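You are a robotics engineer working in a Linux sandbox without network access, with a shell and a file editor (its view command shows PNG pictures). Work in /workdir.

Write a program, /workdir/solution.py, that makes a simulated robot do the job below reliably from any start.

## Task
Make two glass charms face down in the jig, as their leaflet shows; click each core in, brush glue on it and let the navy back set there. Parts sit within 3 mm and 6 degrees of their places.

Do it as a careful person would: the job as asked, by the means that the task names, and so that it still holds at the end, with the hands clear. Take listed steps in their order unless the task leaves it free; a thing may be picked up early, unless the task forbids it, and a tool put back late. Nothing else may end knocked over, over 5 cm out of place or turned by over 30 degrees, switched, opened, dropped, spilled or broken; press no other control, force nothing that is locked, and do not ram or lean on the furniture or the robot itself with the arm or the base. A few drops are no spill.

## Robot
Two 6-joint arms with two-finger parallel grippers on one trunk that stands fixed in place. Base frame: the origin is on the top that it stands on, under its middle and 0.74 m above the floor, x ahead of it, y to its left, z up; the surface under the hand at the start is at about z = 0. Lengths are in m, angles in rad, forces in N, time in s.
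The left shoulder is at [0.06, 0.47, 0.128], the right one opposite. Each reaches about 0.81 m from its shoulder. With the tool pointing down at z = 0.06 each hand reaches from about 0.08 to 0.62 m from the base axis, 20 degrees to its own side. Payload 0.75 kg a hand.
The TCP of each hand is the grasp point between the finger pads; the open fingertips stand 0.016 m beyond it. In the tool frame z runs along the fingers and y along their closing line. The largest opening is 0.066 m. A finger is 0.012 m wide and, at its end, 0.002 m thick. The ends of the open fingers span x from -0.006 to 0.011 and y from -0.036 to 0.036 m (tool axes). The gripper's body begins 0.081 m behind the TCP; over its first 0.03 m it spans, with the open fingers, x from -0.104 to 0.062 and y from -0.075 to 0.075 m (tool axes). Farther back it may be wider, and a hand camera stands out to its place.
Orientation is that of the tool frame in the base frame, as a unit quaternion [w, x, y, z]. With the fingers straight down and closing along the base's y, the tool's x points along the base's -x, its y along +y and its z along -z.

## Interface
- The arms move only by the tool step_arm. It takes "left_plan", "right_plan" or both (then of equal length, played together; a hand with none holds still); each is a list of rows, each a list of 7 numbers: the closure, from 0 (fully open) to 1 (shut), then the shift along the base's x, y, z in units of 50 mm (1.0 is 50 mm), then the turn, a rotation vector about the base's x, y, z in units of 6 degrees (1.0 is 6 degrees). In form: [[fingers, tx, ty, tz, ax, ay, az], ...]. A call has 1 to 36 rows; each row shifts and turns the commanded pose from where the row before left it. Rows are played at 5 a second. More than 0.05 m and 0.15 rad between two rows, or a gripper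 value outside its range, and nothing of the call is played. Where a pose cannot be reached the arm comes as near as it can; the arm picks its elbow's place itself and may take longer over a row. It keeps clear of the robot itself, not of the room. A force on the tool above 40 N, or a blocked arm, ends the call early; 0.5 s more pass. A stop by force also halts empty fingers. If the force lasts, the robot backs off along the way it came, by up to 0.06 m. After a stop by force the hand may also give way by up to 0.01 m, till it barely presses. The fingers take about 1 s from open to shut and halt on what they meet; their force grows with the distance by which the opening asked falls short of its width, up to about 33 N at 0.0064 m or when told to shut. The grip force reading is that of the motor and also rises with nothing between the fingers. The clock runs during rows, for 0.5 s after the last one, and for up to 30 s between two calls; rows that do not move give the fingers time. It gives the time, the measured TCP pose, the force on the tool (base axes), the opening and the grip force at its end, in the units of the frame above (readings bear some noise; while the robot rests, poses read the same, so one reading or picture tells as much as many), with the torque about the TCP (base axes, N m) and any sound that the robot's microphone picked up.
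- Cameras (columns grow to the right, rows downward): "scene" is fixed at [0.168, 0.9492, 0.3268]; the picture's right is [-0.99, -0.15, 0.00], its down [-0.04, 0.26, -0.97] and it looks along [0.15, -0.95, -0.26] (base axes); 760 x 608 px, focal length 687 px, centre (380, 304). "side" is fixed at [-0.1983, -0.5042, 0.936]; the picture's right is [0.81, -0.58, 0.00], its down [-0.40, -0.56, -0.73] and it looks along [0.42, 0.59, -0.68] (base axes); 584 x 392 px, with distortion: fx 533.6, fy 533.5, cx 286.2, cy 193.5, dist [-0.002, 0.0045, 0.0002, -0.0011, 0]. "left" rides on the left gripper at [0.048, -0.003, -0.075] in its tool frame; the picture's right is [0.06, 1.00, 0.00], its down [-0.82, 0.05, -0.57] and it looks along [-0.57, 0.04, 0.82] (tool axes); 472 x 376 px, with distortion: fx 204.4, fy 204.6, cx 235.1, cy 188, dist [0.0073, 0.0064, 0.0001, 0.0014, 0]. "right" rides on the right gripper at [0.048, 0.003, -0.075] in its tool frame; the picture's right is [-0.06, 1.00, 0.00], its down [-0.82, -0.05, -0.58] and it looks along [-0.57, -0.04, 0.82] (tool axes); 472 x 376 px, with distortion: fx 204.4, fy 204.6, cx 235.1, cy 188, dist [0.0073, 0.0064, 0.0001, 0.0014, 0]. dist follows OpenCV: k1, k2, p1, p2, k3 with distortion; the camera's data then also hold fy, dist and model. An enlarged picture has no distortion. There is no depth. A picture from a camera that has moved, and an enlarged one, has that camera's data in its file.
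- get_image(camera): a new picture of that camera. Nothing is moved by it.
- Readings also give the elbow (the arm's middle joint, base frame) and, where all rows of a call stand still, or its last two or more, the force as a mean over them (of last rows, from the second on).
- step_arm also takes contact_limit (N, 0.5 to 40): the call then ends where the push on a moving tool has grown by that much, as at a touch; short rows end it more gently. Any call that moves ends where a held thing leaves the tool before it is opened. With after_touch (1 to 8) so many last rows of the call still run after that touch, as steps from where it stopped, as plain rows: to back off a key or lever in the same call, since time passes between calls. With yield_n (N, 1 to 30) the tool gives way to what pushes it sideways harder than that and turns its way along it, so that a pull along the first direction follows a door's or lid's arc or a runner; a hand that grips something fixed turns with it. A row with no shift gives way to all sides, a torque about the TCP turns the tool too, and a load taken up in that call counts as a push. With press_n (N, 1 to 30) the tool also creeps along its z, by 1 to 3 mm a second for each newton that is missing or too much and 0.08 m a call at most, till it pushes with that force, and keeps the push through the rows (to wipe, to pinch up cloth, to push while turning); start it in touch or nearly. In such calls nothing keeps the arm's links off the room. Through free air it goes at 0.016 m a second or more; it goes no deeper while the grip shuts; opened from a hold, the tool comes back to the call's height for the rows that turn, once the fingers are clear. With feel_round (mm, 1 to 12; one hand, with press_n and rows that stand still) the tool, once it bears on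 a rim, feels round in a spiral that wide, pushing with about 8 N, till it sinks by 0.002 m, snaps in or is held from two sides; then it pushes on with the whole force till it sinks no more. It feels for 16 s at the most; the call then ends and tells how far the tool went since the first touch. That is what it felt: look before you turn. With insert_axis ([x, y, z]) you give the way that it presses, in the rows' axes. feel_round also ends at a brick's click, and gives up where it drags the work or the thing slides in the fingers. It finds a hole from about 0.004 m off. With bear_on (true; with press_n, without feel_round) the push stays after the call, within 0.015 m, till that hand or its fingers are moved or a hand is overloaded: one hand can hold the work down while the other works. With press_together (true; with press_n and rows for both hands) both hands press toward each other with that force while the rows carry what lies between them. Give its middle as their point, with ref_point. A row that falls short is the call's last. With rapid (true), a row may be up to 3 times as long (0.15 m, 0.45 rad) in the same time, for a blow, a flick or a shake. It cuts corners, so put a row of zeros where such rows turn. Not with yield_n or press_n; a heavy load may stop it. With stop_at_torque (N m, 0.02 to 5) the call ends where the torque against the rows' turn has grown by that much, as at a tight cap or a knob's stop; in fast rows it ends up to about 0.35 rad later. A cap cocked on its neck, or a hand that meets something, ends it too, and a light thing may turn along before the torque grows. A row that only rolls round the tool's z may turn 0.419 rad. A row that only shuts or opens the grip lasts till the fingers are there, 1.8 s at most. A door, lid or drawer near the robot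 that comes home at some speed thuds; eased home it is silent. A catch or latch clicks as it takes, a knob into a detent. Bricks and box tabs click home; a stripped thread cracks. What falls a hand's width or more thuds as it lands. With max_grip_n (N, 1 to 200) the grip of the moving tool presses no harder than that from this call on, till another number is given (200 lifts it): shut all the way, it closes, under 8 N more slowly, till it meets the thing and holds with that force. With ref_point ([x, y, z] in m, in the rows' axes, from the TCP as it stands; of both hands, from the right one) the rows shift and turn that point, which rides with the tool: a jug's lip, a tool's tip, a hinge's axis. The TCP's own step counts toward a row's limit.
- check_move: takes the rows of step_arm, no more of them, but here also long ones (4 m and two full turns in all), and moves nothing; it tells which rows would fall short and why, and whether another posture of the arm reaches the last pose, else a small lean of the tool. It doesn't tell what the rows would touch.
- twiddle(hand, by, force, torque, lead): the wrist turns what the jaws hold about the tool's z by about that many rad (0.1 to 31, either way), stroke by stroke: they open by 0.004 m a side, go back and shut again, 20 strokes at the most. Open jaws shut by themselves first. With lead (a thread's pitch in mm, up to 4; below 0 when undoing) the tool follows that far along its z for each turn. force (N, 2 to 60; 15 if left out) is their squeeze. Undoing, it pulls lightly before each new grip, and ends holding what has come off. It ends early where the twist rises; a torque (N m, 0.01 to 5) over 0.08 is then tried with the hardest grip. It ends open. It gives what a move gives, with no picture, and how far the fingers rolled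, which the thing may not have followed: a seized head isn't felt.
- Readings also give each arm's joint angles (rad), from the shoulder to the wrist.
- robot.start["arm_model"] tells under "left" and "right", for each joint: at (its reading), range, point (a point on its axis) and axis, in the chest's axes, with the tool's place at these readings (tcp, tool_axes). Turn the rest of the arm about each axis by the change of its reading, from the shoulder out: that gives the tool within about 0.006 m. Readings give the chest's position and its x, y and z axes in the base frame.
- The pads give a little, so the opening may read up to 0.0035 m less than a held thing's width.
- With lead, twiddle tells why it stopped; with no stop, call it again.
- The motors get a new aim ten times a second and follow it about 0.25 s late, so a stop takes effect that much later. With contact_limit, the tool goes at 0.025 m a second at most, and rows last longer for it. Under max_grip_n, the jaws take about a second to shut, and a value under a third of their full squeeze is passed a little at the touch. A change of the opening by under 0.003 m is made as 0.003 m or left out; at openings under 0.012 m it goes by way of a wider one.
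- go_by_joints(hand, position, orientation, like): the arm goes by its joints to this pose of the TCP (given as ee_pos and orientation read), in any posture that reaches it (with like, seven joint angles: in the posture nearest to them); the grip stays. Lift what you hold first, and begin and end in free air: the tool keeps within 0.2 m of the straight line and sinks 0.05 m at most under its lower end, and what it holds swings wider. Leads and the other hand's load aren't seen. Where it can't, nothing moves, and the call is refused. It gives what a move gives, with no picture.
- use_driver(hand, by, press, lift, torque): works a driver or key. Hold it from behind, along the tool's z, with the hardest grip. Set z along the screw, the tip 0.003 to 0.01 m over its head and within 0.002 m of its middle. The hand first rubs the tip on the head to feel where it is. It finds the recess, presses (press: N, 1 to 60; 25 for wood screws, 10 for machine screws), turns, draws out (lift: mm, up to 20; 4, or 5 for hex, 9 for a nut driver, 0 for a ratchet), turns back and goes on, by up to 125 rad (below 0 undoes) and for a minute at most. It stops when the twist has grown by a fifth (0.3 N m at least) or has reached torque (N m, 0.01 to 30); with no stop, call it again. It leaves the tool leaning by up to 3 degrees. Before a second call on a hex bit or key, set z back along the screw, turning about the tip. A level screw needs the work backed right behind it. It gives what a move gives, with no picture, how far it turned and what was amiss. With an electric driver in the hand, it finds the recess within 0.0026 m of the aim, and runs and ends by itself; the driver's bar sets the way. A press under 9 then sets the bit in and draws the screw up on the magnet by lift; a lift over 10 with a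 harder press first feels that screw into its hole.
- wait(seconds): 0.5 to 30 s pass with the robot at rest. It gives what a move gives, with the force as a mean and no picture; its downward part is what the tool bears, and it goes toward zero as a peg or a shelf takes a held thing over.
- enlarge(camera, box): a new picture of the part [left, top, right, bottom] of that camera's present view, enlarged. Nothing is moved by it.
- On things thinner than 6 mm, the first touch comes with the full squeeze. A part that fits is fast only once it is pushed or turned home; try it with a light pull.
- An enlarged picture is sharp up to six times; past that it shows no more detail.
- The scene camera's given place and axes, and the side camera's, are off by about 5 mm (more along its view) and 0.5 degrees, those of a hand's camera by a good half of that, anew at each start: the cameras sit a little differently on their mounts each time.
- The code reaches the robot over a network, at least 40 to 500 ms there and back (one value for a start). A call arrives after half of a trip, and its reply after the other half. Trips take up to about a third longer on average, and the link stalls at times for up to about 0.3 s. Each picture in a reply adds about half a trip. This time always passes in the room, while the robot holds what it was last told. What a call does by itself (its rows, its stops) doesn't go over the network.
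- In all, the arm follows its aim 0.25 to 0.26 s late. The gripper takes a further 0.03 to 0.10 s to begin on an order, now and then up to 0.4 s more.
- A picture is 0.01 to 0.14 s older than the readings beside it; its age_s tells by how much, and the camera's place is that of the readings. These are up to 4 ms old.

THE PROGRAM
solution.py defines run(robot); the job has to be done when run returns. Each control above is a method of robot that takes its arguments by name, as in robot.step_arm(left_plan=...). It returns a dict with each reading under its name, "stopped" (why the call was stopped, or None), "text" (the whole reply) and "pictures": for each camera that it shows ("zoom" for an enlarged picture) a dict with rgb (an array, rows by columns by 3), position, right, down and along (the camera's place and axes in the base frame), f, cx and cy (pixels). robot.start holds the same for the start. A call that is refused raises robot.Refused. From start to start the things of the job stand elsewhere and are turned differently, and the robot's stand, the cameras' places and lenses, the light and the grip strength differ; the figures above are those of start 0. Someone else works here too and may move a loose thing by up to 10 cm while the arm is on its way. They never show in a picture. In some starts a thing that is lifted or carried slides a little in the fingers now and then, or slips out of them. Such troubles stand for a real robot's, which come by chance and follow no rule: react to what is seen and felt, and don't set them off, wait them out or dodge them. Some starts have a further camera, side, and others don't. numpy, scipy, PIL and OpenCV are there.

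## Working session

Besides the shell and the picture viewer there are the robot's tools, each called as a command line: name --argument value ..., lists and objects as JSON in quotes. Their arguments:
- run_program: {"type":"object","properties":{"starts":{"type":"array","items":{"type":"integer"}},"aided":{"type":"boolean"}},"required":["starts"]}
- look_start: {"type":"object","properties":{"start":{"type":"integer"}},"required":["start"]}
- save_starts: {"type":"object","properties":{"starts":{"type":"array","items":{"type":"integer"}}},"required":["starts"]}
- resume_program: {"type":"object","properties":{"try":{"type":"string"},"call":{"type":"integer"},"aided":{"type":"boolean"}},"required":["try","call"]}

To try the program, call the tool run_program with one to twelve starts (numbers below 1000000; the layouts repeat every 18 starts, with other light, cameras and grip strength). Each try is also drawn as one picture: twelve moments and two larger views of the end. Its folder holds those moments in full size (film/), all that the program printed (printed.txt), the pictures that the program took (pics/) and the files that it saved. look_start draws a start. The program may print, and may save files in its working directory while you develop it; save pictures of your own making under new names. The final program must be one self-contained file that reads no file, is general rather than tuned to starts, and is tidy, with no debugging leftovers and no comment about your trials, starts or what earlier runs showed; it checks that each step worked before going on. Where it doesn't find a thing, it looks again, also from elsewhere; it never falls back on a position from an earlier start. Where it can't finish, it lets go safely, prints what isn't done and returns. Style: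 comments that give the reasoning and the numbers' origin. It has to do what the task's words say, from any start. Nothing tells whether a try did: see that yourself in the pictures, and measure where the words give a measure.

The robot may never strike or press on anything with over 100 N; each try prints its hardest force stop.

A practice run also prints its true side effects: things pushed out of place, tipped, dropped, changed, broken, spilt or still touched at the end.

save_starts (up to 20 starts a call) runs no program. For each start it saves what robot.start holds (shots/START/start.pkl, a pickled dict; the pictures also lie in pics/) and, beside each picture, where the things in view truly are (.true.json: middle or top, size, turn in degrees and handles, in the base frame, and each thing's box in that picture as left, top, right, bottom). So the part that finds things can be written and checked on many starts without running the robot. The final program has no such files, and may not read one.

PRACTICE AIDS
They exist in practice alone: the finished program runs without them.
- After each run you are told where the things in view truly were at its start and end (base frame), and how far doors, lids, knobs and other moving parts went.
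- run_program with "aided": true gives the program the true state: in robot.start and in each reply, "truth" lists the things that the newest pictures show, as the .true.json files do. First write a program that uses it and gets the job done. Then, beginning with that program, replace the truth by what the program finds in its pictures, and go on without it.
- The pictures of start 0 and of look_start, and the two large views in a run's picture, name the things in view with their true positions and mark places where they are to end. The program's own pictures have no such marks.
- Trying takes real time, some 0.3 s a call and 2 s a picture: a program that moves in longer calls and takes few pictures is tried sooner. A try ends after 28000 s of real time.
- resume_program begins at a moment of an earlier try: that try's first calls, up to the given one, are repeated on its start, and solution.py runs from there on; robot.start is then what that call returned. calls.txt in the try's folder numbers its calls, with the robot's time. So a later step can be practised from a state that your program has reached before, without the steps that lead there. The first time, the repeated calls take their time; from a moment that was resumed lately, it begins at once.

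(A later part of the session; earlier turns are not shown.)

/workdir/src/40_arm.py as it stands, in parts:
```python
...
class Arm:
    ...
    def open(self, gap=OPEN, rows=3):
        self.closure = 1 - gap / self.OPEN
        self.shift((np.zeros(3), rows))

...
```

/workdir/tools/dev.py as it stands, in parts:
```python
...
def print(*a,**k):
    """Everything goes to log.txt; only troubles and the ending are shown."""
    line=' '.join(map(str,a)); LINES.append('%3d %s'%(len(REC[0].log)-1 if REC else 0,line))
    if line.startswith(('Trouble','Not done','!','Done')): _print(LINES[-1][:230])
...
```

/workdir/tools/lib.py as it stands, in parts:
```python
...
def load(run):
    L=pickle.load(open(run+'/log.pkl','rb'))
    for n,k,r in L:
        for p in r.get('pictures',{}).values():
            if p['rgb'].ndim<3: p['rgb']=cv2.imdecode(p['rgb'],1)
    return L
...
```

```bash
cd /workdir && cat src/10_core.py src/30_find.py
```

```text
import cv2
import numpy as np
from scipy.ndimage import gaussian_filter1d, maximum_filter1d, uniform_filter1d
from scipy.spatial.transform import Rotation

MM = 0.001
DEG = np.pi / 180
X, Y, Z = np.eye(3)


# ---------------------------------------------------------------- geometry

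def unit(v):
    v = np.asarray(v, float)
    return v / np.linalg.norm(v, axis=-1, keepdims=True)


def wrap(angle):
    return (angle + np.pi) % (2 * np.pi) - np.pi


def turn(vector):
    """The rotation matrix of a rotation vector."""
    return cv2.Rodrigues(np.array(vector, float))[0]


def turn_between(first, second):
    """The rotation vector, in base axes, that takes one orientation to another."""
    return Rotation.from_matrix(second @ first.T).as_rotvec()


class Pose:
    """A frame: the orientation R and the origin p. `a @ b` chains frames or maps points."""

    def __init__(self, R=np.eye(3), p=(0, 0, 0)):
        self.R, self.p = R, np.array(p, float)

    def __matmul__(self, other):
        if isinstance(other, Pose):
            return Pose(self.R @ other.R, self.R @ other.p + self.p)
        return np.asarray(other) @ self.R.T + self.p

    def inverse(self):
        return Pose(self.R.T, -self.R.T @ self.p)

    def shifted(self, by):
        return Pose(self.R, self.p + by)

    def nudged(self, x):
        """Shifted by x[:3] and turned about its own origin by x[3:], both in base axes."""
        return Pose(turn(x[3:]) @ self.R, self.p + x[:3])

    @property
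    def yaw(self):
        return np.arctan2(self.R[1, 0], self.R[0, 0])

    @property
    def slant(self):
        return np.arccos(np.clip(self.R[2, 2], -1, 1))


def flat(x, y, z, yaw=0.0):
    return Pose(turn(Z * yaw), (x, y, z))


def pointing(yaw, lean):
    """The tool's orientation: fingers down, leaning by `lean` toward the heading `yaw`.

    The closing line stays level, and the hand camera is on the side opposite to `yaw`.
    """
    return turn(Z * yaw) @ turn(-Y * lean) @ np.diag([-1.0, 1, -1])


def least_squares(misfit, sigma, softness, start=None, rounds=5):
    """Gauss-Newton with a prior of width `sigma` about zero.

    Misfits beyond `softness` count less and less (Cauchy), as they are mostly wrong matches.
    """
    sigma = np.asarray(sigma, float)
    x = np.zeros(len(sigma)) if start is None else start / sigma
    for _ in range(rounds):
        r = misfit(x * sigma)
        J = np.stack([misfit((x + 1e-3 * e) * sigma) - r for e in np.eye(len(x))], 1) / 1e-3
        step = np.zeros(len(x))
        for _ in range(3):
            w = 1 / (1 + ((r + J @ step) / softness) ** 2) / softness ** 2
            H = J.T @ (w[:, None] * J) + np.eye(len(x))
            step = -np.linalg.solve(H, J.T @ (w * r) + x)
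        x = x + step
    return x * sigma


class Chain:
    """The six joints of an arm, from robot.start["arm_model"]."""

    def __init__(self, start, hand):
        model, chest = start["arm_model"][hand], np.array(start["chest position"])
        ranges = np.array(model["range"])
        self.used = ranges[:, 1] > ranges[:, 0]
        self.low, self.high = ranges[self.used].T
        self.at = np.array(model["at"])[self.used]
        self.points = np.array(model["point"])[self.used] + chest
        self.axes = unit(np.array(model["axis"])[self.used])
        self.tool = Pose(Rotation.from_matrix(np.array(model["tool_axes"]).T).as_matrix(),
                         model["tcp"] + chest)

    def links(self, q):
        """The tool's pose, and each joint's axis and point, at the angles q."""
        frame, axes, points = Pose(), [], []
        for axis, point, angle in zip(self.axes, self.points, q - self.at):
            axes.append(frame.R @ axis)
            points.append(frame @ point)
            R = turn(axis * angle)
            frame = frame @ Pose(R, point - R @ point)
        return frame @ self.tool, np.array(axes), np.array(points)

    def forward(self, q):
        return self.links(q)[0]

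    def inverse(self, goal, q):
        """The angles near q that put the tool at `goal`, or None if there are none."""
        q = np.array(q, float)
        for _ in range(40):
            tool, axes, points = self.links(q)
            error = np.r_[goal.p - tool.p, turn_between(tool.R, goal.R)]
            if np.abs(error).max() < 1e-6:
                return q
            J = np.vstack([np.cross(axes, tool.p - points).T, axes.T])
            step = np.linalg.solve(J.T @ J + 1e-6 * np.eye(6), J.T @ error)
            q += step / max(1, np.abs(step).max() / 0.3)
        return None

    def refined(self, tool, q):
        """Read angles are rounded more coarsely than the read pose; this makes them agree."""
        finer = self.inverse(tool, q)
        return q if finer is None else finer


class Model:
    """Where the hand and its camera truly are when the motors read certain angles.

    The readings are wrong by a constant angle at each joint, the arm's foot isn't quite level
    and the camera sits a little off its mount. `errors` holds the camera's shift and turn (6),
    the angles of joints 2 to 6 and the foot's tilt (2). An error of joint 1 would turn
    everything alike, so it doesn't matter.
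    """
    # The robot's description gives about 3 mm and 0.3 degrees for the camera, and up to
    # 6 degrees for the hand; most of that arises in the three light wrist joints.
    SPREAD = np.r_[[3 * MM] * 3, [0.4 * DEG] * 3, [0.4 * DEG] * 2, [3 * DEG] * 3, [0.5 * DEG] * 2]

    def __init__(self, start):
        self.chain = Chain(start, "left")
        self.given_mount = self.chain.tool.inverse() @ given_pose(start["pictures"]["left"])
        self.set(np.zeros(len(self.SPREAD)))

    def set(self, errors):
        pivot, tilt = self.chain.points[0], turn([*errors[11:13], 0])
        self.mount = self.given_mount.nudged(errors[:6])
        self.offsets = np.r_[0, errors[6:11]]
        self.foot = Pose(tilt, pivot - tilt @ pivot)

    def hand(self, q):
        return self.foot @ self.chain.forward(q + self.offsets)

    def camera(self, q):
        return self.hand(q) @ self.mount


def given_pose(picture):
    axes = np.array([picture["right"], picture["down"], picture["along"]]).T
    return Pose(Rotation.from_matrix(axes).as_matrix(), picture["position"])


# ---------------------------------------------------------------- pictures

class View:
    """One picture of the hand camera, with the joint angles and the opening it was taken at."""

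    def __init__(self, picture, model, q, gap):
        self.model, self.gap, self.f = model, gap, picture["f"]
        # The given centre counts from the picture's corner, arrays from the first pixel's middle.
        self.centre = np.array([picture["cx"], picture["cy"]]) - 0.5
        rgb = np.asarray(picture["rgb"])
        if "dist" in picture:
            lens = np.array([[self.f, 0, self.centre[0]], [0, self.f, self.centre[1]], [0, 0, 1]])
            given = lens.copy()
            given[1, 1] = picture["fy"]
            rgb = cv2.undistort(rgb, given, np.array(picture["dist"], float), None, lens)
        self.rgb = cv2.GaussianBlur(rgb.astype(np.float32), (0, 0), 0.9)
        self.size = np.array(rgb.shape[1::-1])
        self.q = model.chain.refined(given_pose(picture) @ model.given_mount.inverse(), q)

    @property
    def camera(self):
        return self.model.camera(self.q)

    @property
    def hand(self):
        return self.model.hand(self.q)

    def pixels(self, camera, points):
        local = (points - camera.p) @ camera.R
        return self.centre + self.f * local[..., :2] / np.maximum(local[..., 2:], 5 * MM)

    def sample(self, uv):
        uv = uv.astype(np.float32)
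        return cv2.remap(self.rgb, uv[..., 0], uv[..., 1], cv2.INTER_CUBIC,
                         borderMode=cv2.BORDER_REPLICATE).clip(0, 255)

    def inside(self, uv, margin=8):
        return ((uv > margin) & (uv < self.size - 1 - margin)).all(-1)

    def free(self, uv, margin=1.5 * MM):
        """Which of these pixels lie in the picture and are not behind a finger."""
        free = self.inside(uv)
        for side in (-1, 1):
            corners = self.pixels(self.model.mount, finger_corners(side, self.gap))
            # The finger fills the angle that its three outline edges enclose.
            middle, hidden = (corners[0] + corners[3]) / 2, True
            for a, b in zip(corners[:-1], corners[1:]):
                across = unit([b[1] - a[1], a[0] - b[0]])
                across *= np.sign((middle - a) @ across)
                hidden = hidden & ((uv - a) @ across > -margin * self.f / 0.1)
            free &= ~hidden
        return free


class Outline:
    """Points on the edges of a thing, in its own frame.

    Each has the edge's direction, a direction across it, and the change of log colour
    expected when crossing that way (zero for any change). Such ratios don't depend on
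    exposure or colour cast.
    """

    def __init__(self, points, along, across, change):
        self.columns = [np.broadcast_to(np.array(c, float), np.shape(points))
                        for c in (points, along, across, change)]
        self.points, self.along, self.across, self.change = self.columns

    def __add__(self, other):
        return Outline(*map(np.concatenate, zip(self.columns, other.columns)))

    def __getitem__(self, chosen):
        return Outline(*(column[chosen] for column in self.columns))

    def __len__(self):
        return len(self.points)

    def placed(self, pose):
        return Outline(pose @ self.points, self.along @ pose.R.T, self.across @ pose.R.T, self.change)

    def facing(self, eye):
        """How much the wall under each point faces the eye, from -1 to 1."""
        return (unit(eye - self.points) * self.across).sum(1)


def spokes(count):
    angles = np.arange(count) * 2 * np.pi / count
    return np.stack([np.cos(angles), np.sin(angles), 0 * angles], 1)


def circle(radius, z, change, count=72):
    out = spokes(count)
    return Outline(radius * out + z * Z, np.cross(Z, out), out, change)


def segment(a, b, across, change, count):
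    share = np.linspace(0.1, 0.9, count)[:, None]
    return Outline(a + share * (b - a), unit(b - a), across, change)


class Matches:
    """For each point of an outline, the edge that a picture shows within `reach` pixels."""
    FAINT = 0.045     # a relative change of colour that mere grain can make

    def __init__(self, view, camera, outline, reach, masked=True):
        uv = view.pixels(camera, outline.points)
        seen = view.free(uv) if masked else view.inside(uv)
        if seen.sum() < 6:
            raise Unseen()
        outline, uv = outline[seen], uv[seen]
        along = unit(view.pixels(camera, outline.points + 1e-4 * outline.along) - uv)
        normals = along[:, ::-1] * [1, -1]
        across = view.pixels(camera, outline.points + 1e-4 * outline.across) - uv
        normals *= np.where((normals * across).sum(1) < 0, -1, 1)[:, None]
        steps = np.arange(-reach - 1.5, reach + 1.6, 0.5)
        line = uv[:, None] + steps[:, None] * normals[:, None]
        # Averaging along the edge takes out the grain.
        colours = sum(view.sample(line + k * along[:, None]) for k in (-1.5, 0, 1.5)) / 3
        level = uniform_filter1d(colours, 17, axis=1, mode="nearest")[:, 2:-2] + 10
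        change = (colours[:, 4:] - colours[:, :-4]) / level
        length = np.linalg.norm(outline.change, axis=1)[:, None]
        score = np.where(length > 0, (change * outline.change[:, None]).sum(2) / (length + 1e-9),
                         0.6 * np.linalg.norm(change, axis=2))
        steps = steps[2:-2]
        peak = (score[:, 1:-1] >= score[:, :-2]) & (score[:, 1:-1] >= score[:, 2:])
        weighed = score[:, 1:-1] * peak * np.exp(-0.5 * (steps[1:-1] / reach) ** 2)
        k, rows = weighed.argmax(1) + 1, np.arange(len(uv))
        before, best, after = (score[rows, k + i] for i in (-1, 0, 1))
        self.found = weighed.max(1) > self.FAINT
        self.shift = self.found * (steps[k] + 0.25 * (before - after) / np.minimum(before - 2 * best + after, -1e-9))
        self.view, self.points, self.uv, self.normals = view, outline.points, uv, normals
        self.steps, self.profile = steps, score.clip(0)

    def moved(self, camera):
        """How many pixels the points move across their edges with another pose of the camera."""
        return ((self.view.pixels(camera, self.points) - self.uv) * self.normals).sum(1)

    def misfit(self, camera):
        return (self.moved(camera) - self.shift) * self.found

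    def votes(self, moved, blur, contrast):
        """For each row of point shifts, the sum of the edge strengths that they land on."""
        profile = maximum_filter1d(np.tanh(self.profile / contrast), 1 + 2 * int(blur), axis=1)
        profile = np.pad(gaussian_filter1d(profile, blur, axis=1), ((0, 0), (1, 1)))
        at = np.clip(np.round((moved - self.steps[0]) * 2).astype(int) + 1, 0, profile.shape[1] - 1)
        return profile[np.arange(len(profile)), at].sum(1)


class Unseen(Exception):
    """Too little of an outline lies in a picture."""


def spread(across, up, tilt, yaw=0.0):
    """How far off a guess may be: mm sideways and up, degrees of tilt and of turn."""
    return np.array([across * MM, across * MM, up * MM, tilt * DEG, tilt * DEG, yaw * DEG]) + 1e-6


class Fit:
    """The pose near `guess` at which a thing's outline lies on the edges in the views.

    `outline` gives the edges that are sharp from an eye's place. Many trial poses vote first,
    so that a pattern or a neighbour's edge can't lead astray; least squares then finish.
    `support` is the share of the outline that has an edge at the end. Edges of more than
    `contrast` count alike.
    """
    TRIALS = np.random.default_rng(0).normal(size=(2500, 6))

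    def __init__(self, views, outline, guess, doubt, axes=np.eye(3), contrast=0.2):
        self.cameras, self.pose, self.support, self.matches = [v.camera for v in views], guess, 0.0, []
        self.views, self.outline, self.contrast = views, outline, contrast
        basis = np.kron(np.eye(2), axes) * doubt
        self.posed = lambda x: guess.nudged(basis @ x)
        try:
            x = self.vote(self.vote(self.vote(np.zeros(6), 1), 0.35), 0.12)
            for reach in (4, 2.5):
                self.match(x, reach)
                x = least_squares(self.misfit, np.ones(6), reach / 4, x, 2)
        except Unseen:
            return
        self.pose = self.posed(x)
        self.on_edge = np.concatenate([m.found for m in self.matches]) & (np.abs(self.misfit(x)) < 1.2)
        self.support = self.on_edge.mean()

    def eyes(self, x):
        back = self.posed(x).inverse()
        return [back @ camera for camera in self.cameras]

    def match(self, x, reach):
        self.matches = [Matches(view, eye, self.outline(eye.p), reach) for view, eye in zip(self.views, self.eyes(x))]

    def misfit(self, x):
        return np.concatenate([m.misfit(eye) for m, eye in zip(self.matches, self.eyes(x))])

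    def vote(self, x, width):
        def slopes():
            ahead = [self.eyes(x + 0.01 * e) for e in np.eye(6)]
            return [np.stack([m.moved(eyes[i]) for eyes in ahead]) / 0.01 for i, m in enumerate(self.matches)]
        self.match(x, 1)
        scatter = width * max(np.linalg.norm(s, axis=0).max() for s in slopes())
        if scatter < 0.7:
            return x
        self.match(x, np.ceil(2.5 * scatter) + 1)
        trials = width * self.TRIALS
        votes = sum(m.votes(trials @ s, max(scatter / 4, 1), self.contrast) for m, s in zip(self.matches, slopes()))
        votes /= sum(len(m.points) for m in self.matches)
        return x + trials[np.argmax(votes - 0.008 * ((x + trials) ** 2).sum(1))]


# ---------------------------------------------------------------- finding things

# Tones (see `tones`) against the grey table's.
GREY, BROWN, CORK, GREEN = (0, 0, 0), (-0.5, 0.25, 0.15), (0, 0.25, 0.4), (-0.4, -0.2, 0.15)
WHITE, WOOD, BRASS = (0.6, 0, 0), (0.1, 0.15, 0.3), (-0.4, 0.2, 0.5)
DISC_TONES = {GLASS: (-0.35, 0, 0.15), PICTURE: WHITE, CORE: (0.45, 0.07, 0.27), BACK: (-0.15, 0, -0.03)}


def tones(rgb):
    """Log brightness, redness and yellowness: light and colour cast only add to these."""
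    r, g, b = np.moveaxis(np.log(np.asarray(rgb, np.float32) + 8), -1, 0)
    return np.stack([(r + g + b) / 3, r - g, g - b], -1)


class Map:
    """What the views show of the level plane at height z, seen from straight above."""

    def __init__(self, views, z, low, high, step):
        self.low, self.step = np.array(low[:2], float), step
        xs, ys = (np.arange(a, b, step) for a, b in zip(low[:2], high[:2]))
        self.points = np.stack(np.meshgrid(xs, ys, [z], indexing="ij"), -1)[:, :, 0]
        total, weights = 0, 0
        for view in views:
            camera = view.camera
            uv, ray = view.pixels(camera, self.points), camera.p - self.points
            free = view.free(uv) & (ray @ camera.R[:, 2] < 0)
            if not free.any():
                continue
            seen = tones(view.sample(uv))
            # Near and steep views show the plane best.
            weight = free * (ray[..., 2] ** 3 / (ray ** 2).sum(-1) ** 2) ** 4
            seen[..., 0] -= np.median(seen[free][:, 0])   # each picture has its own exposure
            total, weights = total + seen * weight[..., None], weights + weight
        weights = weights + np.zeros(self.points.shape[:2])
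        self.seen = weights > 0
        self.tones = (total / np.maximum(weights, 1e-30)[..., None] + np.zeros(3)).astype(np.float32)
        if self.seen.any():
            self.tones[~self.seen] = np.median(self.tones[self.seen], 0)

    def match(self, drawing, radius, yaws, where=True):
        """The pose at which a drawing fits best, and their correlation there."""
        half = int(radius / self.step) + 1
        line = np.arange(-half, half + 1) * self.step
        grid = np.stack(np.meshgrid(line, line, [0], indexing="ij"), -1)[:, :, 0]
        # Shadows change the brightness, so the colours count more.
        weights = np.float32([0.4, 1, 1])
        image = cv2.copyMakeBorder(self.tones * weights, *[half] * 4, cv2.BORDER_REPLICATE)
        best = (None, -1)
        for yaw in yaws:
            local = grid @ turn(Z * yaw) / MM
            drawn = np.full(grid.shape, np.nan, np.float32)
            for area, tone in drawing(local[..., 0], local[..., 1]):
                drawn[area] = tone
            mask = np.isfinite(drawn[..., 0]).astype(np.float32)
            drawn = np.nan_to_num(drawn - np.nanmean(drawn, (0, 1))) * weights
            sums = cv2.filter2D(np.dstack([image, (image ** 2).sum(-1)]), -1, mask)
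            # A small floor under the variance keeps blank stretches from matching by chance.
            variance = sums[..., 3] - (sums[..., :3] ** 2).sum(-1) / mask.sum() + 0.002 * mask.sum()
            product = sum(cv2.filter2D(image[..., c], -1, drawn[..., c]) for c in range(3))
            score = (product / np.sqrt(variance * (drawn ** 2).sum()))[half:-half, half:-half]
            score = np.where(where & self.seen, score, -1)
            at = np.unravel_index(score.argmax(), score.shape)
            if score[at] > best[1]:
                best = (flat(*self.points[at][:2], 0, yaw), score[at])
        return best

    def rings(self, radius):
        """For each place, the share of a circle around it along which an edge runs."""
        slopes = np.gradient(self.tones * np.float32([0.6, 1, 1]), self.step / MM, axis=(0, 1))
        # Squared as complex numbers, slopes that rise and fall across the same line are alike.
        edges = ((slopes[0] + 1j * slopes[1]) ** 2).sum(-1)
        edges *= cv2.erode(self.seen.astype(np.uint8), np.ones((3, 3))) / (np.abs(edges) + 0.03 ** 2)
        half = int((radius + 2 * MM) / self.step)
        line = np.arange(-half, half + 1) * self.step
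        around = line[:, None] + 1j * line
        ring = np.exp(-0.5 * ((np.abs(around) - radius) / (0.7 * MM)) ** 2)
        kernel = ring * np.exp(2j * np.angle(around)) / ring.sum()
        return sum(cv2.filter2D(part(edges).astype(np.float32), -1, part(kernel).astype(np.float32),
                                borderType=cv2.BORDER_CONSTANT) for part in (np.real, np.imag))


def jig_drawing(x, y):
    nest = np.hypot(x, np.abs(y) - NEST_Y / MM)
    return [((np.abs(x) < 50) & (np.abs(y) < 80), GREY), ((np.abs(x) < 40) & (np.abs(y) < 80), BROWN),
            ((nest > 16.5) & (nest < 30), CORK)]


def board_drawing(side, lying):
    """A board (side 1: the left one) with those of its discs that still lie on it."""
    def drawing(x, y):
        areas = [((np.abs(x) < 113) & (np.abs(y) < 76), GREY), ((np.abs(x) < 107.5) & (np.abs(y) < 70), WOOD),
                 ((np.abs(x) < 102) & (np.abs(y) < 64.5), GREEN),
                 (np.hypot(x - 74, y - side * 38) < 30, np.nan)]      # the sample, or the brush
        for disc, tone in DISC_TONES.items():
            place = disc.place(side) / MM
            away = np.hypot(x - place[0], y - place[1])
            areas += [(away < 24, np.nan)] + [(away < 17, tone)] * (disc in lying)
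        return areas
    return drawing


def bezel_drawing(x, y):
    away = np.hypot(x, y)
    return [(away < 28, GREY), ((away > 17.25) & (away < 21.5), BRASS)]


def leaflet_drawing(x, y):
    """The foot of the leaflet, which is 0.42 m wide and leans away."""
    return [((np.abs(x) < 16) & (np.abs(y) < 200), GREY), ((x > 0) & (x < 16) & (np.abs(y) < 200), WHITE)]


def tones_at(view, points):
    """The tones at these points, and which of them the view shows."""
    uv = view.pixels(view.camera, points)
    return tones(view.sample(uv.reshape(-1, uv.shape[-2], 2))).reshape(points.shape), view.free(uv)


def find_tab(views, bezel):
    """The bezel's pose with x along its dark brown tab, and how clearly the tab stands out."""
    # Points down the middle of the stem and the head, and how far beside them the tab ends.
    reach, half = np.array([[23.5, 26, 28.5, 31, 34, 35, 38], [4, 4.5, 5, 5, 7, 7.5, 6.5]]) * MM
    local = np.stack([np.stack([reach, k * half + j * MM, 0 * reach + TAB_TOP], 1)
                      for k, j in ((-1, 0), (0, -1), (0, 1), (1, 0))])
    points = np.stack([bezel @ Pose(turn(Z * a * DEG)) @ local for a in range(360)])
    total, count = 0, 0
    for view in views:
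        seen, free = tones_at(view, points)
        # The table and the jig are lighter than the tab, and the mat is greener.
        pale, free = seen @ [1, -1.5, 0], free.all(1)
        # It differs from both sides; the edge of a shadow or a board differs from one only.
        contrast = np.minimum(pale[:, 0], pale[:, 3]) - pale[:, 1:3].mean(1)
        total, count = total + (contrast.clip(0, 0.6) * free).sum(1), count + free.sum(1)
    score = gaussian_filter1d(total / np.maximum(count, 4), 2, mode="wrap")
    return bezel @ Pose(turn(Z * score.argmax() * DEG)), score.max()


def read_print(view, back):
    """The light and dark of a back's flower print, on rings about its middle."""
    seen, free = tones_at(view, back @ (np.arange(5, 17)[:, None, None] * MM * spokes(360) + BACK.height * Z))
    rings = seen[..., 0] - gaussian_filter1d(seen[..., 0], 20, mode="wrap")    # less the shadows
    rings = gaussian_filter1d(rings * free, 1.5, mode="wrap")
    return rings / (np.linalg.norm(rings) + 1e-9)


def find_print(view, back, known):
    """The back's pose turned so that its print matches a known one, and their correlation."""
    score = np.fft.irfft((np.fft.rfft(read_print(view, back)) * np.fft.rfft(known).conj()).sum(0))
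    return back @ Pose(turn(Z * score.argmax() * DEG)), score.max()


def features(view, pose, height):
    radii = np.array([12, 14, 16, 17.3, 18.55])[:, None, None] * MM
    seen, free = tones_at(view, pose @ (radii * spokes(90) + height * Z))
    seen = seen[:, free.all(0)]
    grain = np.abs(np.diff(seen[:3, :, 0], axis=1)).mean()
    step = np.median(np.linalg.norm(seen[4] - seen[3], axis=1))
    return np.median(seen[1:3, :, 2]), np.median(seen[4, :, 2]), grain, step


def fit_resting(views, part, place):
    """The best fit of a part near a place, be it level or leaning on something."""
    # The table, a board, the jig's base, and its nests or a pedestal.
    levels = np.array([0, 8, 12, 19]) * MM
    guesses = [flat(*place[:2], level + part.dome * (level < 19 * MM)) for level in levels]
    guesses += [Pose(turn(axis * tilt), (*place[:2], level + part.radius * np.sin(tilt) + part.dome / 3))
                for tilt in (13 * DEG, 26 * DEG) for level in levels[:3] for axis in spokes(8)]
    best = None
    for guess in guesses:
        fit = Fit(views, part.outline, guess, spread(3, 1.5, 2.5))
        if best is None or fit.support > best.support:
            best = fit
        if best.support > 0.88:
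            break
    return Fit(views, part.outline, best.pose, spread(1, 1.5, 2))
```

```bash
cd /workdir && cat tools/dev.py tools/mkres.py tools/lib.py tools/ed.py tools/path.py tools/see.py tools/crop.py tools/truth.py; cat exp/f1.py exp/f2.py exp/f3.py; ls runs
```

```text
import pickle, time, traceback
np.set_printoptions(linewidth=200,suppress=True,precision=2)
class Rec:
    def __init__(s,robot): s._r=robot; s.start=robot.start; s.Refused=robot.Refused; s.log=[('start',{},robot.start)]; s.notes=[]
    def __getattr__(s,name):
        def f(**k):
            r=getattr(s._r,name)(**k); s.log.append((name,k,r)); return r
        return f
    def save(s):
        out=[]
        for n,k,r in s.log:
            r=dict(r); r['pictures']={c:{**p,'rgb':cv2.imencode('.png',np.asarray(p['rgb']))[1]} for c,p in r.get('pictures',{}).items() if n!='start' or c=='left'}; out.append((n,k,r))
        pickle.dump(out,open('log.pkl','wb')); pickle.dump(s.notes,open('notes.pkl','wb'))
REC=[]; _print=print; LINES=[]
def print(*a,**k):
    """Everything goes to log.txt; only troubles and the ending are shown."""
    line=' '.join(map(str,a)); LINES.append('%3d %s'%(len(REC[0].log)-1 if REC else 0,line))
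    if line.startswith(('Trouble','Not done','!','Done')): _print(LINES[-1][:230])
def run(robot):
    rec=Rec(robot); REC[:]=[rec]; LINES[:]=[]
    try: experiment(rec)
    except Exception: print('!',traceback.format_exc()[-200:]); LINES.append(traceback.format_exc())
    finally: rec.save(); open('log.txt','w').write('\n'.join(LINES)+'\n')
def state_of(J):
    P=lambda p:None if p is None else (p.R.tolist(),p.p.tolist())
    return dict(cal=next(n for n in REC[0].notes if n[0]=='cal')[1].tolist(),jig=P(J.jig),leaflet=P(J.leaflet),boards={s:P(b) for s,b in J.boards.items()},call=len(REC[0].log)-1,
        lying={(k[0].name,k[1]):P(p) for k,p in J.lying.items()},unsure=[(k[0].name,k[1]) for k in J.unsure],stacks={s:len(v) for s,v in J.stacks.items()},closure=J.arm.closure,slack=J.arm.slack.tolist(),
        held=J.held and ((J.held[0][0].name,J.held[0][1]),P(J.held[1])),flowers=None if J.flowers is None else J.flowers.round(5).tolist(),brush=P(J.brush),taken=P(J.taken_at))
def truth_text(T): return ' '.join('%s(%d,%d y%d t%d z%d)'%(t['name'][:3],round(t['centre'][0]*1e3),round(t['centre'][1]*1e3),t['yaw'],t['tilt'],round(t['foot_top_z'][1]*1e3)) for t in T)
def note(tag,*a):
    rec=REC[0]; i=len(rec.log)-1
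    if tag=='cal': rec.notes.append((tag,)+a); print('cal',a[0]*1e3)
    elif tag in('state','trouble'):
        if any(n[0]=='cal' for n in rec.notes): rec.notes.append(('state',state_of(a[0])))
    elif tag=='fits':
        rec.notes.append((i,tag,[(m.view.pixels(f.pose.inverse()@c,m.points),f.on_edge[-len(m.points):]) for f in a if hasattr(f,'on_edge') for m,c in zip(f.matches[-1:],f.cameras[-1:])]))
    else:
        rec.notes.append((i,tag)+a)
        if tag in('pick','lay','stroke'): print('  ',tag,*[x*1e3 for x in a])
        if tag=='held': print('   held',a[0]*1e3,round(a[1][1]/DEG,1),round(a[2],2))
        if tag=='nest': print('   nest',a[0]*1e3,round(a[1],2),a[2][:2]*1e3,round(a[3],2))
        if tag=='inspect':
            print('   inspect tab',round(a[4]/DEG),round(a[5],2),'TRUE',truth_text([t for t in rec.log[-1][2].get('truth',[]) if np.hypot(*(np.array(t['centre'])-a[3])[:2])<.025]))
def tell(name):
    print('   T',truth_text([t for t in REC[0].log[-1][2].get('truth',[]) if name in t['name']]))
def restore(J,S):
    P=lambda p:None if p is None else Pose(np.array(p[0]),p[1]); parts={p.name:p for p in [BEZEL]+DISCS}
    J.arm.model.set(np.array(S['cal'])); J.arm.closure=S['closure']; J.arm.slack=np.array(S['slack'])
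    J.jig=P(S['jig']); J.leaflet=P(S['leaflet']); J.boards={s:P(b) for s,b in S['boards'].items()}
    J.stacks={s:([BEZEL]+DISCS)[:n] for s,n in S['stacks'].items()}
    J.lying={(parts[k[0]],k[1]):P(p) for k,p in S['lying'].items()}; J.unsure={(parts[k[0]],k[1]) for k in S['unsure']}
    J.held=S['held'] and ((parts[S['held'][0][0]],S['held'][0][1]),P(S['held'][1])); J.brush=P(S['brush']); J.flowers=S.get('flowers') and np.array(S['flowers']); J.taken_at=P(S['taken'])
# usage: mkres.py run call exp.py : solution.py that resumes with the knowledge of the last state note at or before that call
from lib import *
run=sys.argv[1]; call=int(sys.argv[2]); log=load('runs/'+run); N=notes('runs/'+run); st=log[0][2]
SS=[n[1] for n in N if n[0]=='state']; print('states at',[s['call'] for s in SS])
S=[s for s in SS if s['call']<=call][-1]
pic={k:(np.asarray(v).tolist() if k!='rgb' else None) for k,v in st['pictures']['left'].items()}
head={'arm_model':st['arm_model'],'chest position':st['chest position'],'pictures':{'left':pic}}
txt=f'''
STATE={S!r}
HEAD={head!r}
def resumed(robot):
    HEAD['pictures']['left']['rgb']=np.zeros((376,472,3),np.uint8)
    r=robot.start if 'left_ee_pos' in robot.start else robot._r.wait(seconds=.5)
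    robot.start={{**r,**HEAD}}; robot.log[0]=('start',{{}},robot.start)
    J=Job(robot); restore(J,STATE)
    robot.notes+=[('cal',np.array(STATE['cal']),J.jig.R,J.jig.p)]
    return J
'''
open('exp/_head.py','w').write(txt); os.system('./mk.sh exp/_head.py '+' '.join(sys.argv[3:]))
print('resume at call',S['call'],S['stacks'])
import glob,pickle,sys,os
sys.path.insert(0,'/workdir/tools')
from mont import mont
for _f in sorted(glob.glob('/workdir/src/[1-8]*.py')): exec(compile(open(_f).read(),_f,'exec'))
np.set_printoptions(linewidth=200,suppress=True,precision=2)
def load(run):
    L=pickle.load(open(run+'/log.pkl','rb'))
    for n,k,r in L:
        for p in r.get('pictures',{}).values():
            if p['rgb'].ndim<3: p['rgb']=cv2.imdecode(p['rgb'],1)
    return L
def notes(run): return pickle.load(open(run+'/notes.pkl','rb'))
class Replay:
    def __init__(s,log): s.log=log; s.start=log[0][2]; s.i=0; s.Refused=Exception
    def __getattr__(s,name):
        def f(**k):
            s.i+=1; n,_,r=s.log[s.i]; assert n==name,(s.i,n,name); return r
        return f
def rgb_of(m,wb=True):
    t=m.tones.copy()
    if wb: t[...,1:]-=np.median(t[m.seen][:,1:],0)
    L,a,b=np.moveaxis(t,-1,0); g=L-(a-b)/3; return np.ascontiguousarray((np.exp(np.stack([g-b,g,g+a],-1))*150-8).clip(0,255).astype(np.uint8)*m.seen[...,None])
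def views_of(log,model):
    out=[]; last=log[0][2]
    for i,(n,k,r) in enumerate(log[1:],1):
        if 'left_ee_pos' in r: last=r
        if k.get('camera')=='left':
            v=View(list(r['pictures'].values())[0],model,np.array(last['left_joint angles'])[model.chain.used],last['left_finger_gap']); v.i=i; v.kind=n; v.raw=list(r['pictures'].values())[0]['rgb']; out.append(v)
    return out
def paint(v,items,k=1):
    im=cv2.resize(v.rgb.astype(np.uint8)[:,:,::-1],None,fx=k,fy=k,interpolation=cv2.INTER_CUBIC)
    for uv,col in items:
        for u in (np.reshape(uv,(-1,2))+.5)*k-.5:
            if np.abs(u).max()<5000: cv2.circle(im,tuple((u*16).round().astype(int).tolist()),14,col,-1,cv2.LINE_AA,4)
    return im
def setup(run):
    """log, model, jig, dict call->view"""
    log=load('runs/'+run); N=notes('runs/'+run); c=next(n for n in N if n[0]=='cal'); m=Model(log[0][2]); m.set(c[1])
    return log,m,Pose(c[2],c[3]),{v.i:v for v in views_of(log,m)}
_d=open('/workdir/tools/dev.py').read(); exec(_d[_d.index('def restore'):])
def job_of(run,call=None):
    """A Job with the knowledge of the last state note at or before that call."""
    log,m,jig,V=setup(run); SS=[n[1] for n in notes('runs/'+run) if n[0]=='state']; S=SS[0] if call is None else [s for s in SS if s['call']<=call][-1]
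    J=Job(Replay(log)); restore(J,S); J.robot.i=S['call']
    last=[r for n,k,r in log[:S['call']+1] if 'left_ee_pos' in r][-1]; J.arm.take(last)
    return J,log,V
def sub(f,a,b,n=1):
    s=open(f).read(); assert s.count(a)>=1,(f,a); open(f,'w').write(s.replace(a,b) if n==0 else s.replace(a,b,n))
def between(f,a,b,new):
    s=open(f).read(); i=s.index(a); j=s.index(b,i) if b else len(s); open(f,'w').write(s[:i]+new+s[j:])
CORE,SHAPES,FIND,ARM,ROOM,BENCH,JOB=['/workdir/src/'+f+'.py' for f in '10_core 20_shapes 30_find 40_arm 50_room 60_bench 70_job'.split()]
from lib import *
# usage: path.py run from to : fingertip place, lowest finger point and force after each call
run=sys.argv[1]; log,m,jig,V=setup(run)
for i in range(int(sys.argv[2]),int(sys.argv[3])+1):
    n,k,r=log[i]
    if 'left_ee_pos' not in r: print(i,n); continue
    q=m.chain.refined(read_pose(r,'left'),np.array(r['left_joint angles'])[m.chain.used]); h=m.hand(q); P=h@finger_points(r['left_finger_gap'])
    print(i,len(k.get('left_plan',[])),'tip',((h@FINGERTIPS)*1e3).round(1),'low %.1f'%(P[:,2].min()*1e3),'roll %.1f'%(np.arcsin(h.R[2,1])/DEG),'gap %.1f'%(r['left_finger_gap']*1e3),'F',np.array(r['left_contact_force']),'q',q.round(2) if len(sys.argv)>4 else '',r['stopped'] or '',r.get('heard') or '')
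from lib import *
# usage: see.py run [cols] [slice or call numbers]  : noted pictures with overlays
run=sys.argv[1]; cols=int(sys.argv[2]) if len(sys.argv)>2 else 5
log=load('runs/'+run); N={n[0]:n for n in notes('runs/'+run)}; ims=[]
I=[i for i,(n,k,r) in enumerate(log) if i and r.get('pictures') and i in N]
if len(sys.argv)>3: I=eval('I['+sys.argv[3]+']') if ':' in sys.argv[3] else [int(i) for i in sys.argv[3].split(',')]
w=min(944,1760//cols)
for i in I:
    im=list(log[i][2]['pictures'].values())[0]['rgb'][:,:,::-1]; k=w/im.shape[1]; im=cv2.resize(im,None,fx=k,fy=k,interpolation=cv2.INTER_AREA if k<1 else cv2.INTER_CUBIC); n=N.get(i,(i,''))
    if n[1]=='fits':
        for uv,ok in n[2]:
            for u,o in list(zip((uv+.5)*k-.5,ok))[::1 if k>1 else 2]: cv2.circle(im,tuple((u*16).round().astype(int).tolist()),14,(255,0,255) if o else (255,255,0),-1,cv2.LINE_AA,4)
    cv2.putText(im,f'{i} {n[1] if n[1]!="fits" else ""}',(5,22),0,.7,(0,0,255),2); ims.append(im)
mont(ims,cols,'view/a.png')
from lib import *
# usage: crop.py run cols calls [x0,y0,x1,y1 as shares] : raw pictures, cropped
run=sys.argv[1]; cols=int(sys.argv[2]); log=load('runs/'+run); ims=[]
b=[float(x) for x in sys.argv[4].split(',')] if len(sys.argv)>4 else [0,0,1,1]
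for i in map(int,sys.argv[3].split(',')):
    im=list(log[i][2]['pictures'].values())[0]['rgb'][:,:,::-1]; h,w=im.shape[:2]; im=im[int(b[1]*h):int(b[3]*h),int(b[0]*w):int(b[2]*w)]
    k=1760/cols/im.shape[1]; im=cv2.resize(im,None,fx=k,fy=k,interpolation=cv2.INTER_CUBIC); cv2.putText(im,str(i),(5,22),0,.7,(0,0,255),2); ims.append(im)
print(h,w); mont(ims,cols,'view/a.png')
import json,glob
def things(s):
    T={}
    for f in glob.glob(f'/workdir/shots/{s%18}/pics/*.true.json'):
        for t in json.load(open(f))['things']: T[(t['name'],tuple(t['centre']))]=t
    return list(T.values())
if __name__=='__main__':
    for s in range(18):
        T=things(s); f=lambda n:' '.join('(%d,%d,%d%s)'%(t['centre'][0]*1e3,t['centre'][1]*1e3,t['yaw'],' z%d'%(t['centre'][2]*1e3) if n=='brass bezel' and t['centre'][2]>.0045 else '') for t in sorted(T,key=lambda t:-t['centre'][1]) if t['name']==n)
        print(s,'bez',f('brass bezel'),'| cab',f('glass cabochon'),'| back',f('navy card back'))
    print(sorted({t['name'] for s in range(18) for t in things(s)}))
def experiment(robot):
    J=resumed(robot); arm=J.arm; J.held=None; part=BACK; key=(BACK,1); arm.closure=0
    guess=flat(.3675,.2635,0,-7*DEG); J.lying[key]=guess
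    def show(t): print('!',t,'low %.1f'%((arm.hand@finger_points(arm.gap))[:,2].min()*1e3),'roll %.1f'%(np.arcsin(arm.hand.R[2,1])/DEG),'gap %.1f'%(arm.gap*1e3),arm.reply['left_contact_force'],arm.reply['left_gripper_force'],arm.reply['stopped'])
    for trial,(force,press) in enumerate(((4,1),(8,2))):
        grasp=Grasp(part,arm.outward(guess.p)-guess.yaw+20*DEG,0,1*MM,47*MM)
        arm.open(rows=2); J.hover((guess@grasp.tool).shifted(HOVER*Z)); view=arm.look(guess.p,.08)
        fit=Fit([view],part.outline,guess,spread(4,.7,.3)); print('! fit',fit.pose.p*1e3,fit.support); note('fits',fit); guess=fit.pose
        arm.open(grasp.gap,1)
        arm.settle(grasp.point,fit.pose@grasp.tool@grasp.point+2*MM*Z,np.array([1,1,.8])*MM); show('above')
        arm.shift((np.zeros(3),8),press_n=press); show('touch')
        arm.look(guess.p,.07); note('pic')
        arm.shut(force); show('shut')
        arm.look(guess.p,.07); note('pic')
        try: arm.rise(HOVER)
        except Trouble as e: print('!',e)
        show('risen'); arm.look(arm.hand@FINGERTIPS,.09); note('pic')
        if arm.gap>.03: break
def experiment(robot):
    J=resumed(robot); arm=J.arm; J.held=None; part=BACK; key=(BACK,1); arm.closure=0
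    guess=flat(.3675,.2635,0,-7*DEG); J.lying[key]=guess
    def st(): return '(%.1f g%.1f f%.0f)'%((arm.hand@finger_points(arm.gap))[:,2].min()*1e3,arm.gap*1e3,arm.reply['left_contact_force'][2])
    for trial,(force,press,lean) in enumerate(((2,2,0),(4,12,0),(4,3,15),(4,3,-12),(1,6,0))):
        grasp=Grasp(part,arm.outward(guess.p)-guess.yaw+20*DEG,lean*DEG,1*MM,47*MM)
        arm.open(rows=2); J.hover((guess@grasp.tool).shifted(HOVER*Z)); view=arm.look(guess.p,.08)
        fit=Fit([view],part.outline,guess,spread(4,.7,.3)); note('fits',fit); guess=fit.pose
        arm.open(grasp.gap,1)
        arm.settle(grasp.point,flat(*fit.pose.p[:2],2*MM,guess.yaw)@grasp.tool@grasp.point,np.array([1,1,.8])*MM); s='%d %d %d above'%(force,press,lean)+st()
        arm.shift((np.zeros(3),10),press_n=press); s+=' touch'+st()
        arm.shut(force); s+=' shut'+st()
        arm.look(guess.p,.06); note('pic')
        try:
            for k in range(14):
                arm.shift((2*MM*Z,3)); s+=st()
        except Trouble as e: s+=' DROP'+st()
        print('!',s[:115]); print('!   ',s[115:])
        if arm.gap>.035:
            arm.look(arm.hand@FINGERTIPS,.09); note('pic'); break
        arm.open(rows=1); arm.rise(HOVER)
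def experiment(robot):
    J=resumed(robot); arm=J.arm; part=PICTURE; key=(part,1); guess=J.lying[key]
    low=lambda:(arm.hand@finger_points(arm.gap))[:,2].min()
    def st(): return '(%.1f g%.1f f%.0f)'%(low()*1e3,arm.gap*1e3,arm.reply['left_contact_force'][2])
    top=None
    for depth in (1.3,1.0,.7,.5):
        grasp=Grasp(part,arm.outward(guess.p)-guess.yaw,0,1*MM,47*MM)
        arm.open(rows=2); J.hover((guess@grasp.tool).shifted(HOVER*Z)); view=arm.look(guess.p,.08)
        fit=Fit([view],part.outline,guess,spread(4,.7,.3)); note('fits',fit); guess=fit.pose
        if top is None:
            arm.open(16*MM,4); arm.settle(FINGERTIPS,guess.p+3*MM*Z,np.ones(3)*MM); arm.shift((np.zeros(3),10),press_n=2); top=low(); print('! top',st(),guess.p*1e3); arm.rise(HOVER)
        arm.open(grasp.gap,3)
        arm.settle(FINGERTIPS,np.r_[guess.p[:2],top-depth*MM],np.array([1.3,1.3,.15])*MM); s='%.1f at'%depth+st()
        arm.shut(4); s+=' shut'+st(); z=low()
        try:
            arm.rise(20*MM); s+=' up'+st(); arm.shift((np.zeros(3),15)); s+=st()
            arm.settle(FINGERTIPS,np.r_[guess.p[:2],z+1.5*MM],np.array([1,1,.8])*MM); s+=' down'+st()
        except Trouble as e: s+=' DROP'+st()
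        print('!',s)
        arm.open(47*MM,3); arm.rise(HOVER)
002_start1
003_start4
003_start6
004_start0
005_start0
006_start3
007_start6
008_start0
008_start1
008_start14
008_start6
009_start0
009_start6
010_start0
011_start0
011_start1
012_start0
013_start1
013_start3
014_start1
014_start3
015_start1
015_start3
016_start13
016_start9
017_start10
017_start15
018_start10
018_start15
019_start16
020_start10
020_start15
021_start15
022_start15
023_start15
024_start15
025_start15
026_start15
027_start15
028_start15
029_start10
029_start3
030_start16
030_start2
030_start5
030_start6
030_start7
030_start8
031_start16
031_start2
031_start5
031_start6
031_start7
031_start8
032_start1
032_start10
032_start11
032_start12
032_start17
032_start4
032_start6
032_start7
033_start11
034_start11
035_start11
```

View /workdir/start0/pics/000_side.png

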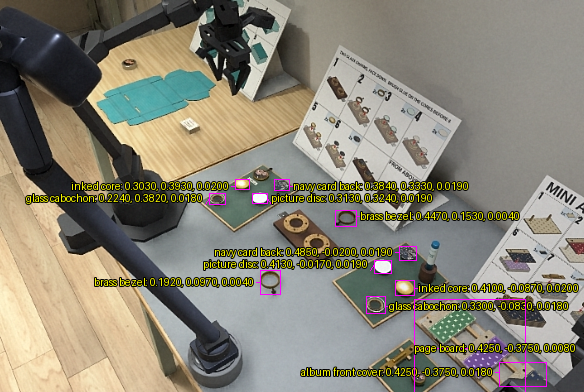

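View /workdir/start0/pics/000_scene.png

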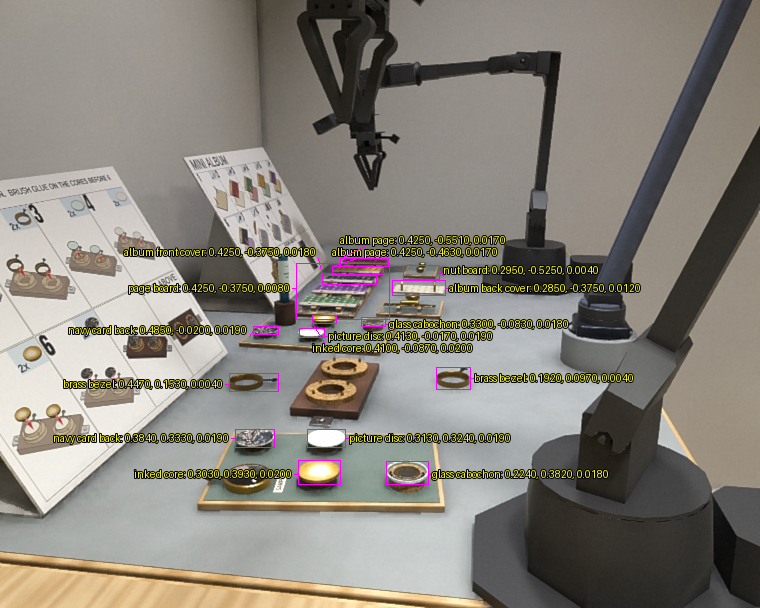

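```bash
cd /workdir && cat runs/034_start11/log.txt | cut -c1-260; cat runs/035_start11/log.txt | cut -c1-260; python - <<'E'
import pickle,numpy as np
s=pickle.load(open('shots/0/start.pkl','rb')); print(np.round(s['arm_model']['left']['range'],2))
E
grep -h -i "left the fingers" runs/03[0-2]*/log.txt | head -30; for r in runs/03[0-2]* runs/029* runs/01[6-9]*; do grep -B4 -i "left the fingers" $r/log.txt 2>/dev/null | grep -E "bezel|glass|picture|core|back|brush|left the" | cut -c1-90 | sed "s|^|$r |"; done
```

```text
 17 ! 2 2 0 above(2.5 g46.6 f5) touch(0.1 g46.6 f4) shut(0.0 g37.4 f6)(0.0 g37.4 f3)(0.3 g37.4 f0)(0.1 g37.4 f-2)(-0.0 g3
 17 !    7.4 f-3)(0.2 g37.4 f-3) DROP(1.4 g19.1 f0)
 36 ! 4 12 0 above(1.2 g46.6 f5) touch(0.4 g46.6 f21) shut(0.4 g38.0 f24)(0.3 g38.0 f20)(0.3 g37.2 f8)(0.4 g37.2 f4)(0.4 
 36 !    g37.4 f2)(0.4 g37.2 f1)(0.7 g35.9 f-0) DROP(1.0 g31.3 f0)
 54 ! 4 3 15 above(2.1 g48.1 f5) touch(0.1 g48.1 f8) shut(0.2 g37.4 f8)(0.2 g37.4 f4)(0.5 g37.4 f1)(0.2 g37.4 f-1)(-0.1 g
 54 !    37.4 f-4)(0.1 g37.4 f-4) DROP(1.2 g15.5 f2)
 71 ! 4 3 -12 above(2.1 g48.3 f6) touch(0.3 g48.1 f6) shut(0.3 g47.0 f12)(0.3 g46.8 f8)(1.0 g37.4 f3)(1.0 g37.2 f0) DROP(
 71 !    1.5 g30.0 f0)
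 89 ! 1 6 0 above(1.8 g48.1 f5) touch(0.4 g48.1 f17) shut(0.3 g45.6 f18)(0.3 g45.6 f14)(0.3 g45.4 f9)(0.3 g41.8 f4)(0.4 g
 89 !    37.4 f-0)(0.6 g37.4 f-0) DROP(1.3 g19.3 f0)
  9 ! top (19.6 g14.9 f6) [322.43 379.02  19.23]
 21 ! 1.3 at(18.0 g47.0 f6) shut(17.8 g37.2 f4) up(39.6 g37.2 f-9)(41.0 g37.2 f-7) down(19.3 g37.2 f5)
 36 ! 1.0 at(18.5 g48.3 f7) shut(17.7 g37.2 f8) up(38.8 g37.2 f-8)(40.1 g37.2 f-7) down(19.0 g37.2 f6)
 59 ! ^^^^^^^^^^^^^^^^^^^^^^^^^^^^^^
  File "solution.py", line 901, in settle
    raise Trouble("the hand doesn't come to rest at its place")
<run_path>.Trouble: the hand doesn't come to rest at its place

Traceback (most recent call last):
  File "solution.py", line 1793, in run
    try: experiment(rec)
         ~~~~~~~~~~^^^^^
  File "solution.py", line 1847, in experiment
    arm.settle(FINGERTIPS,np.r_[guess.p[:2],top-depth*MM],np.array([1.3,1.3,.15])*MM); s='%.1f at'%depth+st()
    ~~~~~~~~~~^^^^^^^^^^^^^^^^^^^^^^^^^^^^^^^^^^^^^^^^^^^^^^^^^^^^^^^^^^^^^^^^^^^^^^^
  File "solution.py", line 901, in settle
    raise Trouble("the hand doesn't come to rest at its place")
<run_path>.Trouble: the hand doesn't come to rest at its place

[[-3.05  3.05]
 [-1.82  1.22]
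 [ 0.    0.  ]
 [ 0.03  3.11]
 [-3.05  3.05]
 [-1.83  2.2 ]
 [-3.05  3.05]]
 52 Trouble: the held thing has left the fingers.
332 Trouble: the held thing has left the fingers.
107 Trouble: the held thing has left the fingers.
runs/031_start7  43   examine bezel [392.2  242.92   0.04] 1 0.95 [0.06 0.75 0.02 0.22]
runs/031_start7  47 bezel 1 [-0.04 -0.28 -0.04] 0.98 yaw 9 lean 0 [0.07 0.8  0.03 0.23]
runs/031_start7  52 Trouble: the held thing has left the fingers.
runs/032_start11 326 back 1 [-1.27 -0.55  0.28] 0.85 yaw -49 lean 0 [0.07 0.06 0.31 0.2 ]
runs/032_start11 332 Trouble: the held thing has left the fingers.
runs/032_start4  96    bezel at [0.75 0.38 0.02] 0
runs/032_start4 100 glass 1 [0.71 0.02 0.31] 0.91 yaw -44 lean 0 [0.4  0.07 0.05 1.02]
runs/032_start4 107 Trouble: the held thing has left the fingers.
```

```bash
cd /workdir && python tools/truth.py | sed -n 12p; ls runs/034_start11 runs/034_start11/film; ls shots/11/pics; cat runs/032_start11/log.txt | tail -22 | cut -c1-200
```

```text
11 bez (248,277,-47) (385,131,32) | cab (247,465,-100) (241,-89,-90) | back (383,369,-100) (393,-20,-90)
runs/034_start11:
calls.txt
film
film.png
log.pkl
log.txt
notes.pkl
pics
printed.txt
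solution.py

runs/034_start11/film:
00_866s.png
01_866s.png
02_913s.png
03_913s.png
04_913s.png
05_963s.png
06_963s.png
07_1014s.png
08_1014s.png
09_1014s.png
10_1052s.png
11_1052s.png
000_left.json
000_left.png
000_left.true.json
000_right.json
000_right.png
000_right.true.json
000_scene.json
000_scene.png
000_scene.true.json
000_side.json
000_side.png
000_side.true.json
356   print 0.81
356 ! ~~^^^^^^^^^^^^
  File "solution.py", line 1442, in fetch
    raise Lost(f"the {SIDE_NAMES[side]} {part.name} can't be taken where it lies")
<run_path>.Lost: the left back can't be taken where it lies

Traceback (most recent call last):
  File "solution.py", line 1772, in run
    try: experiment(rec)
         ~~~~~~~~~~^^^^^
  File "solution.py", line 1807, in experiment
    J.persist(step,*a); note('state',J)
    ~~~~~~~~~^^^^^^^^^
  File "solution.py", line 1333, in persist
    return step(*arguments)
  File "solution.py", line 1611, in add
    self.fetch(part, side)
    ~~~~~~~~~~^^^^^^^^^^^^
  File "solution.py", line 1442, in fetch
    raise Lost(f"the {SIDE_NAMES[side]} {part.name} can't be taken where it lies")
<run_path>.Lost: the left back can't be taken where it lies
```

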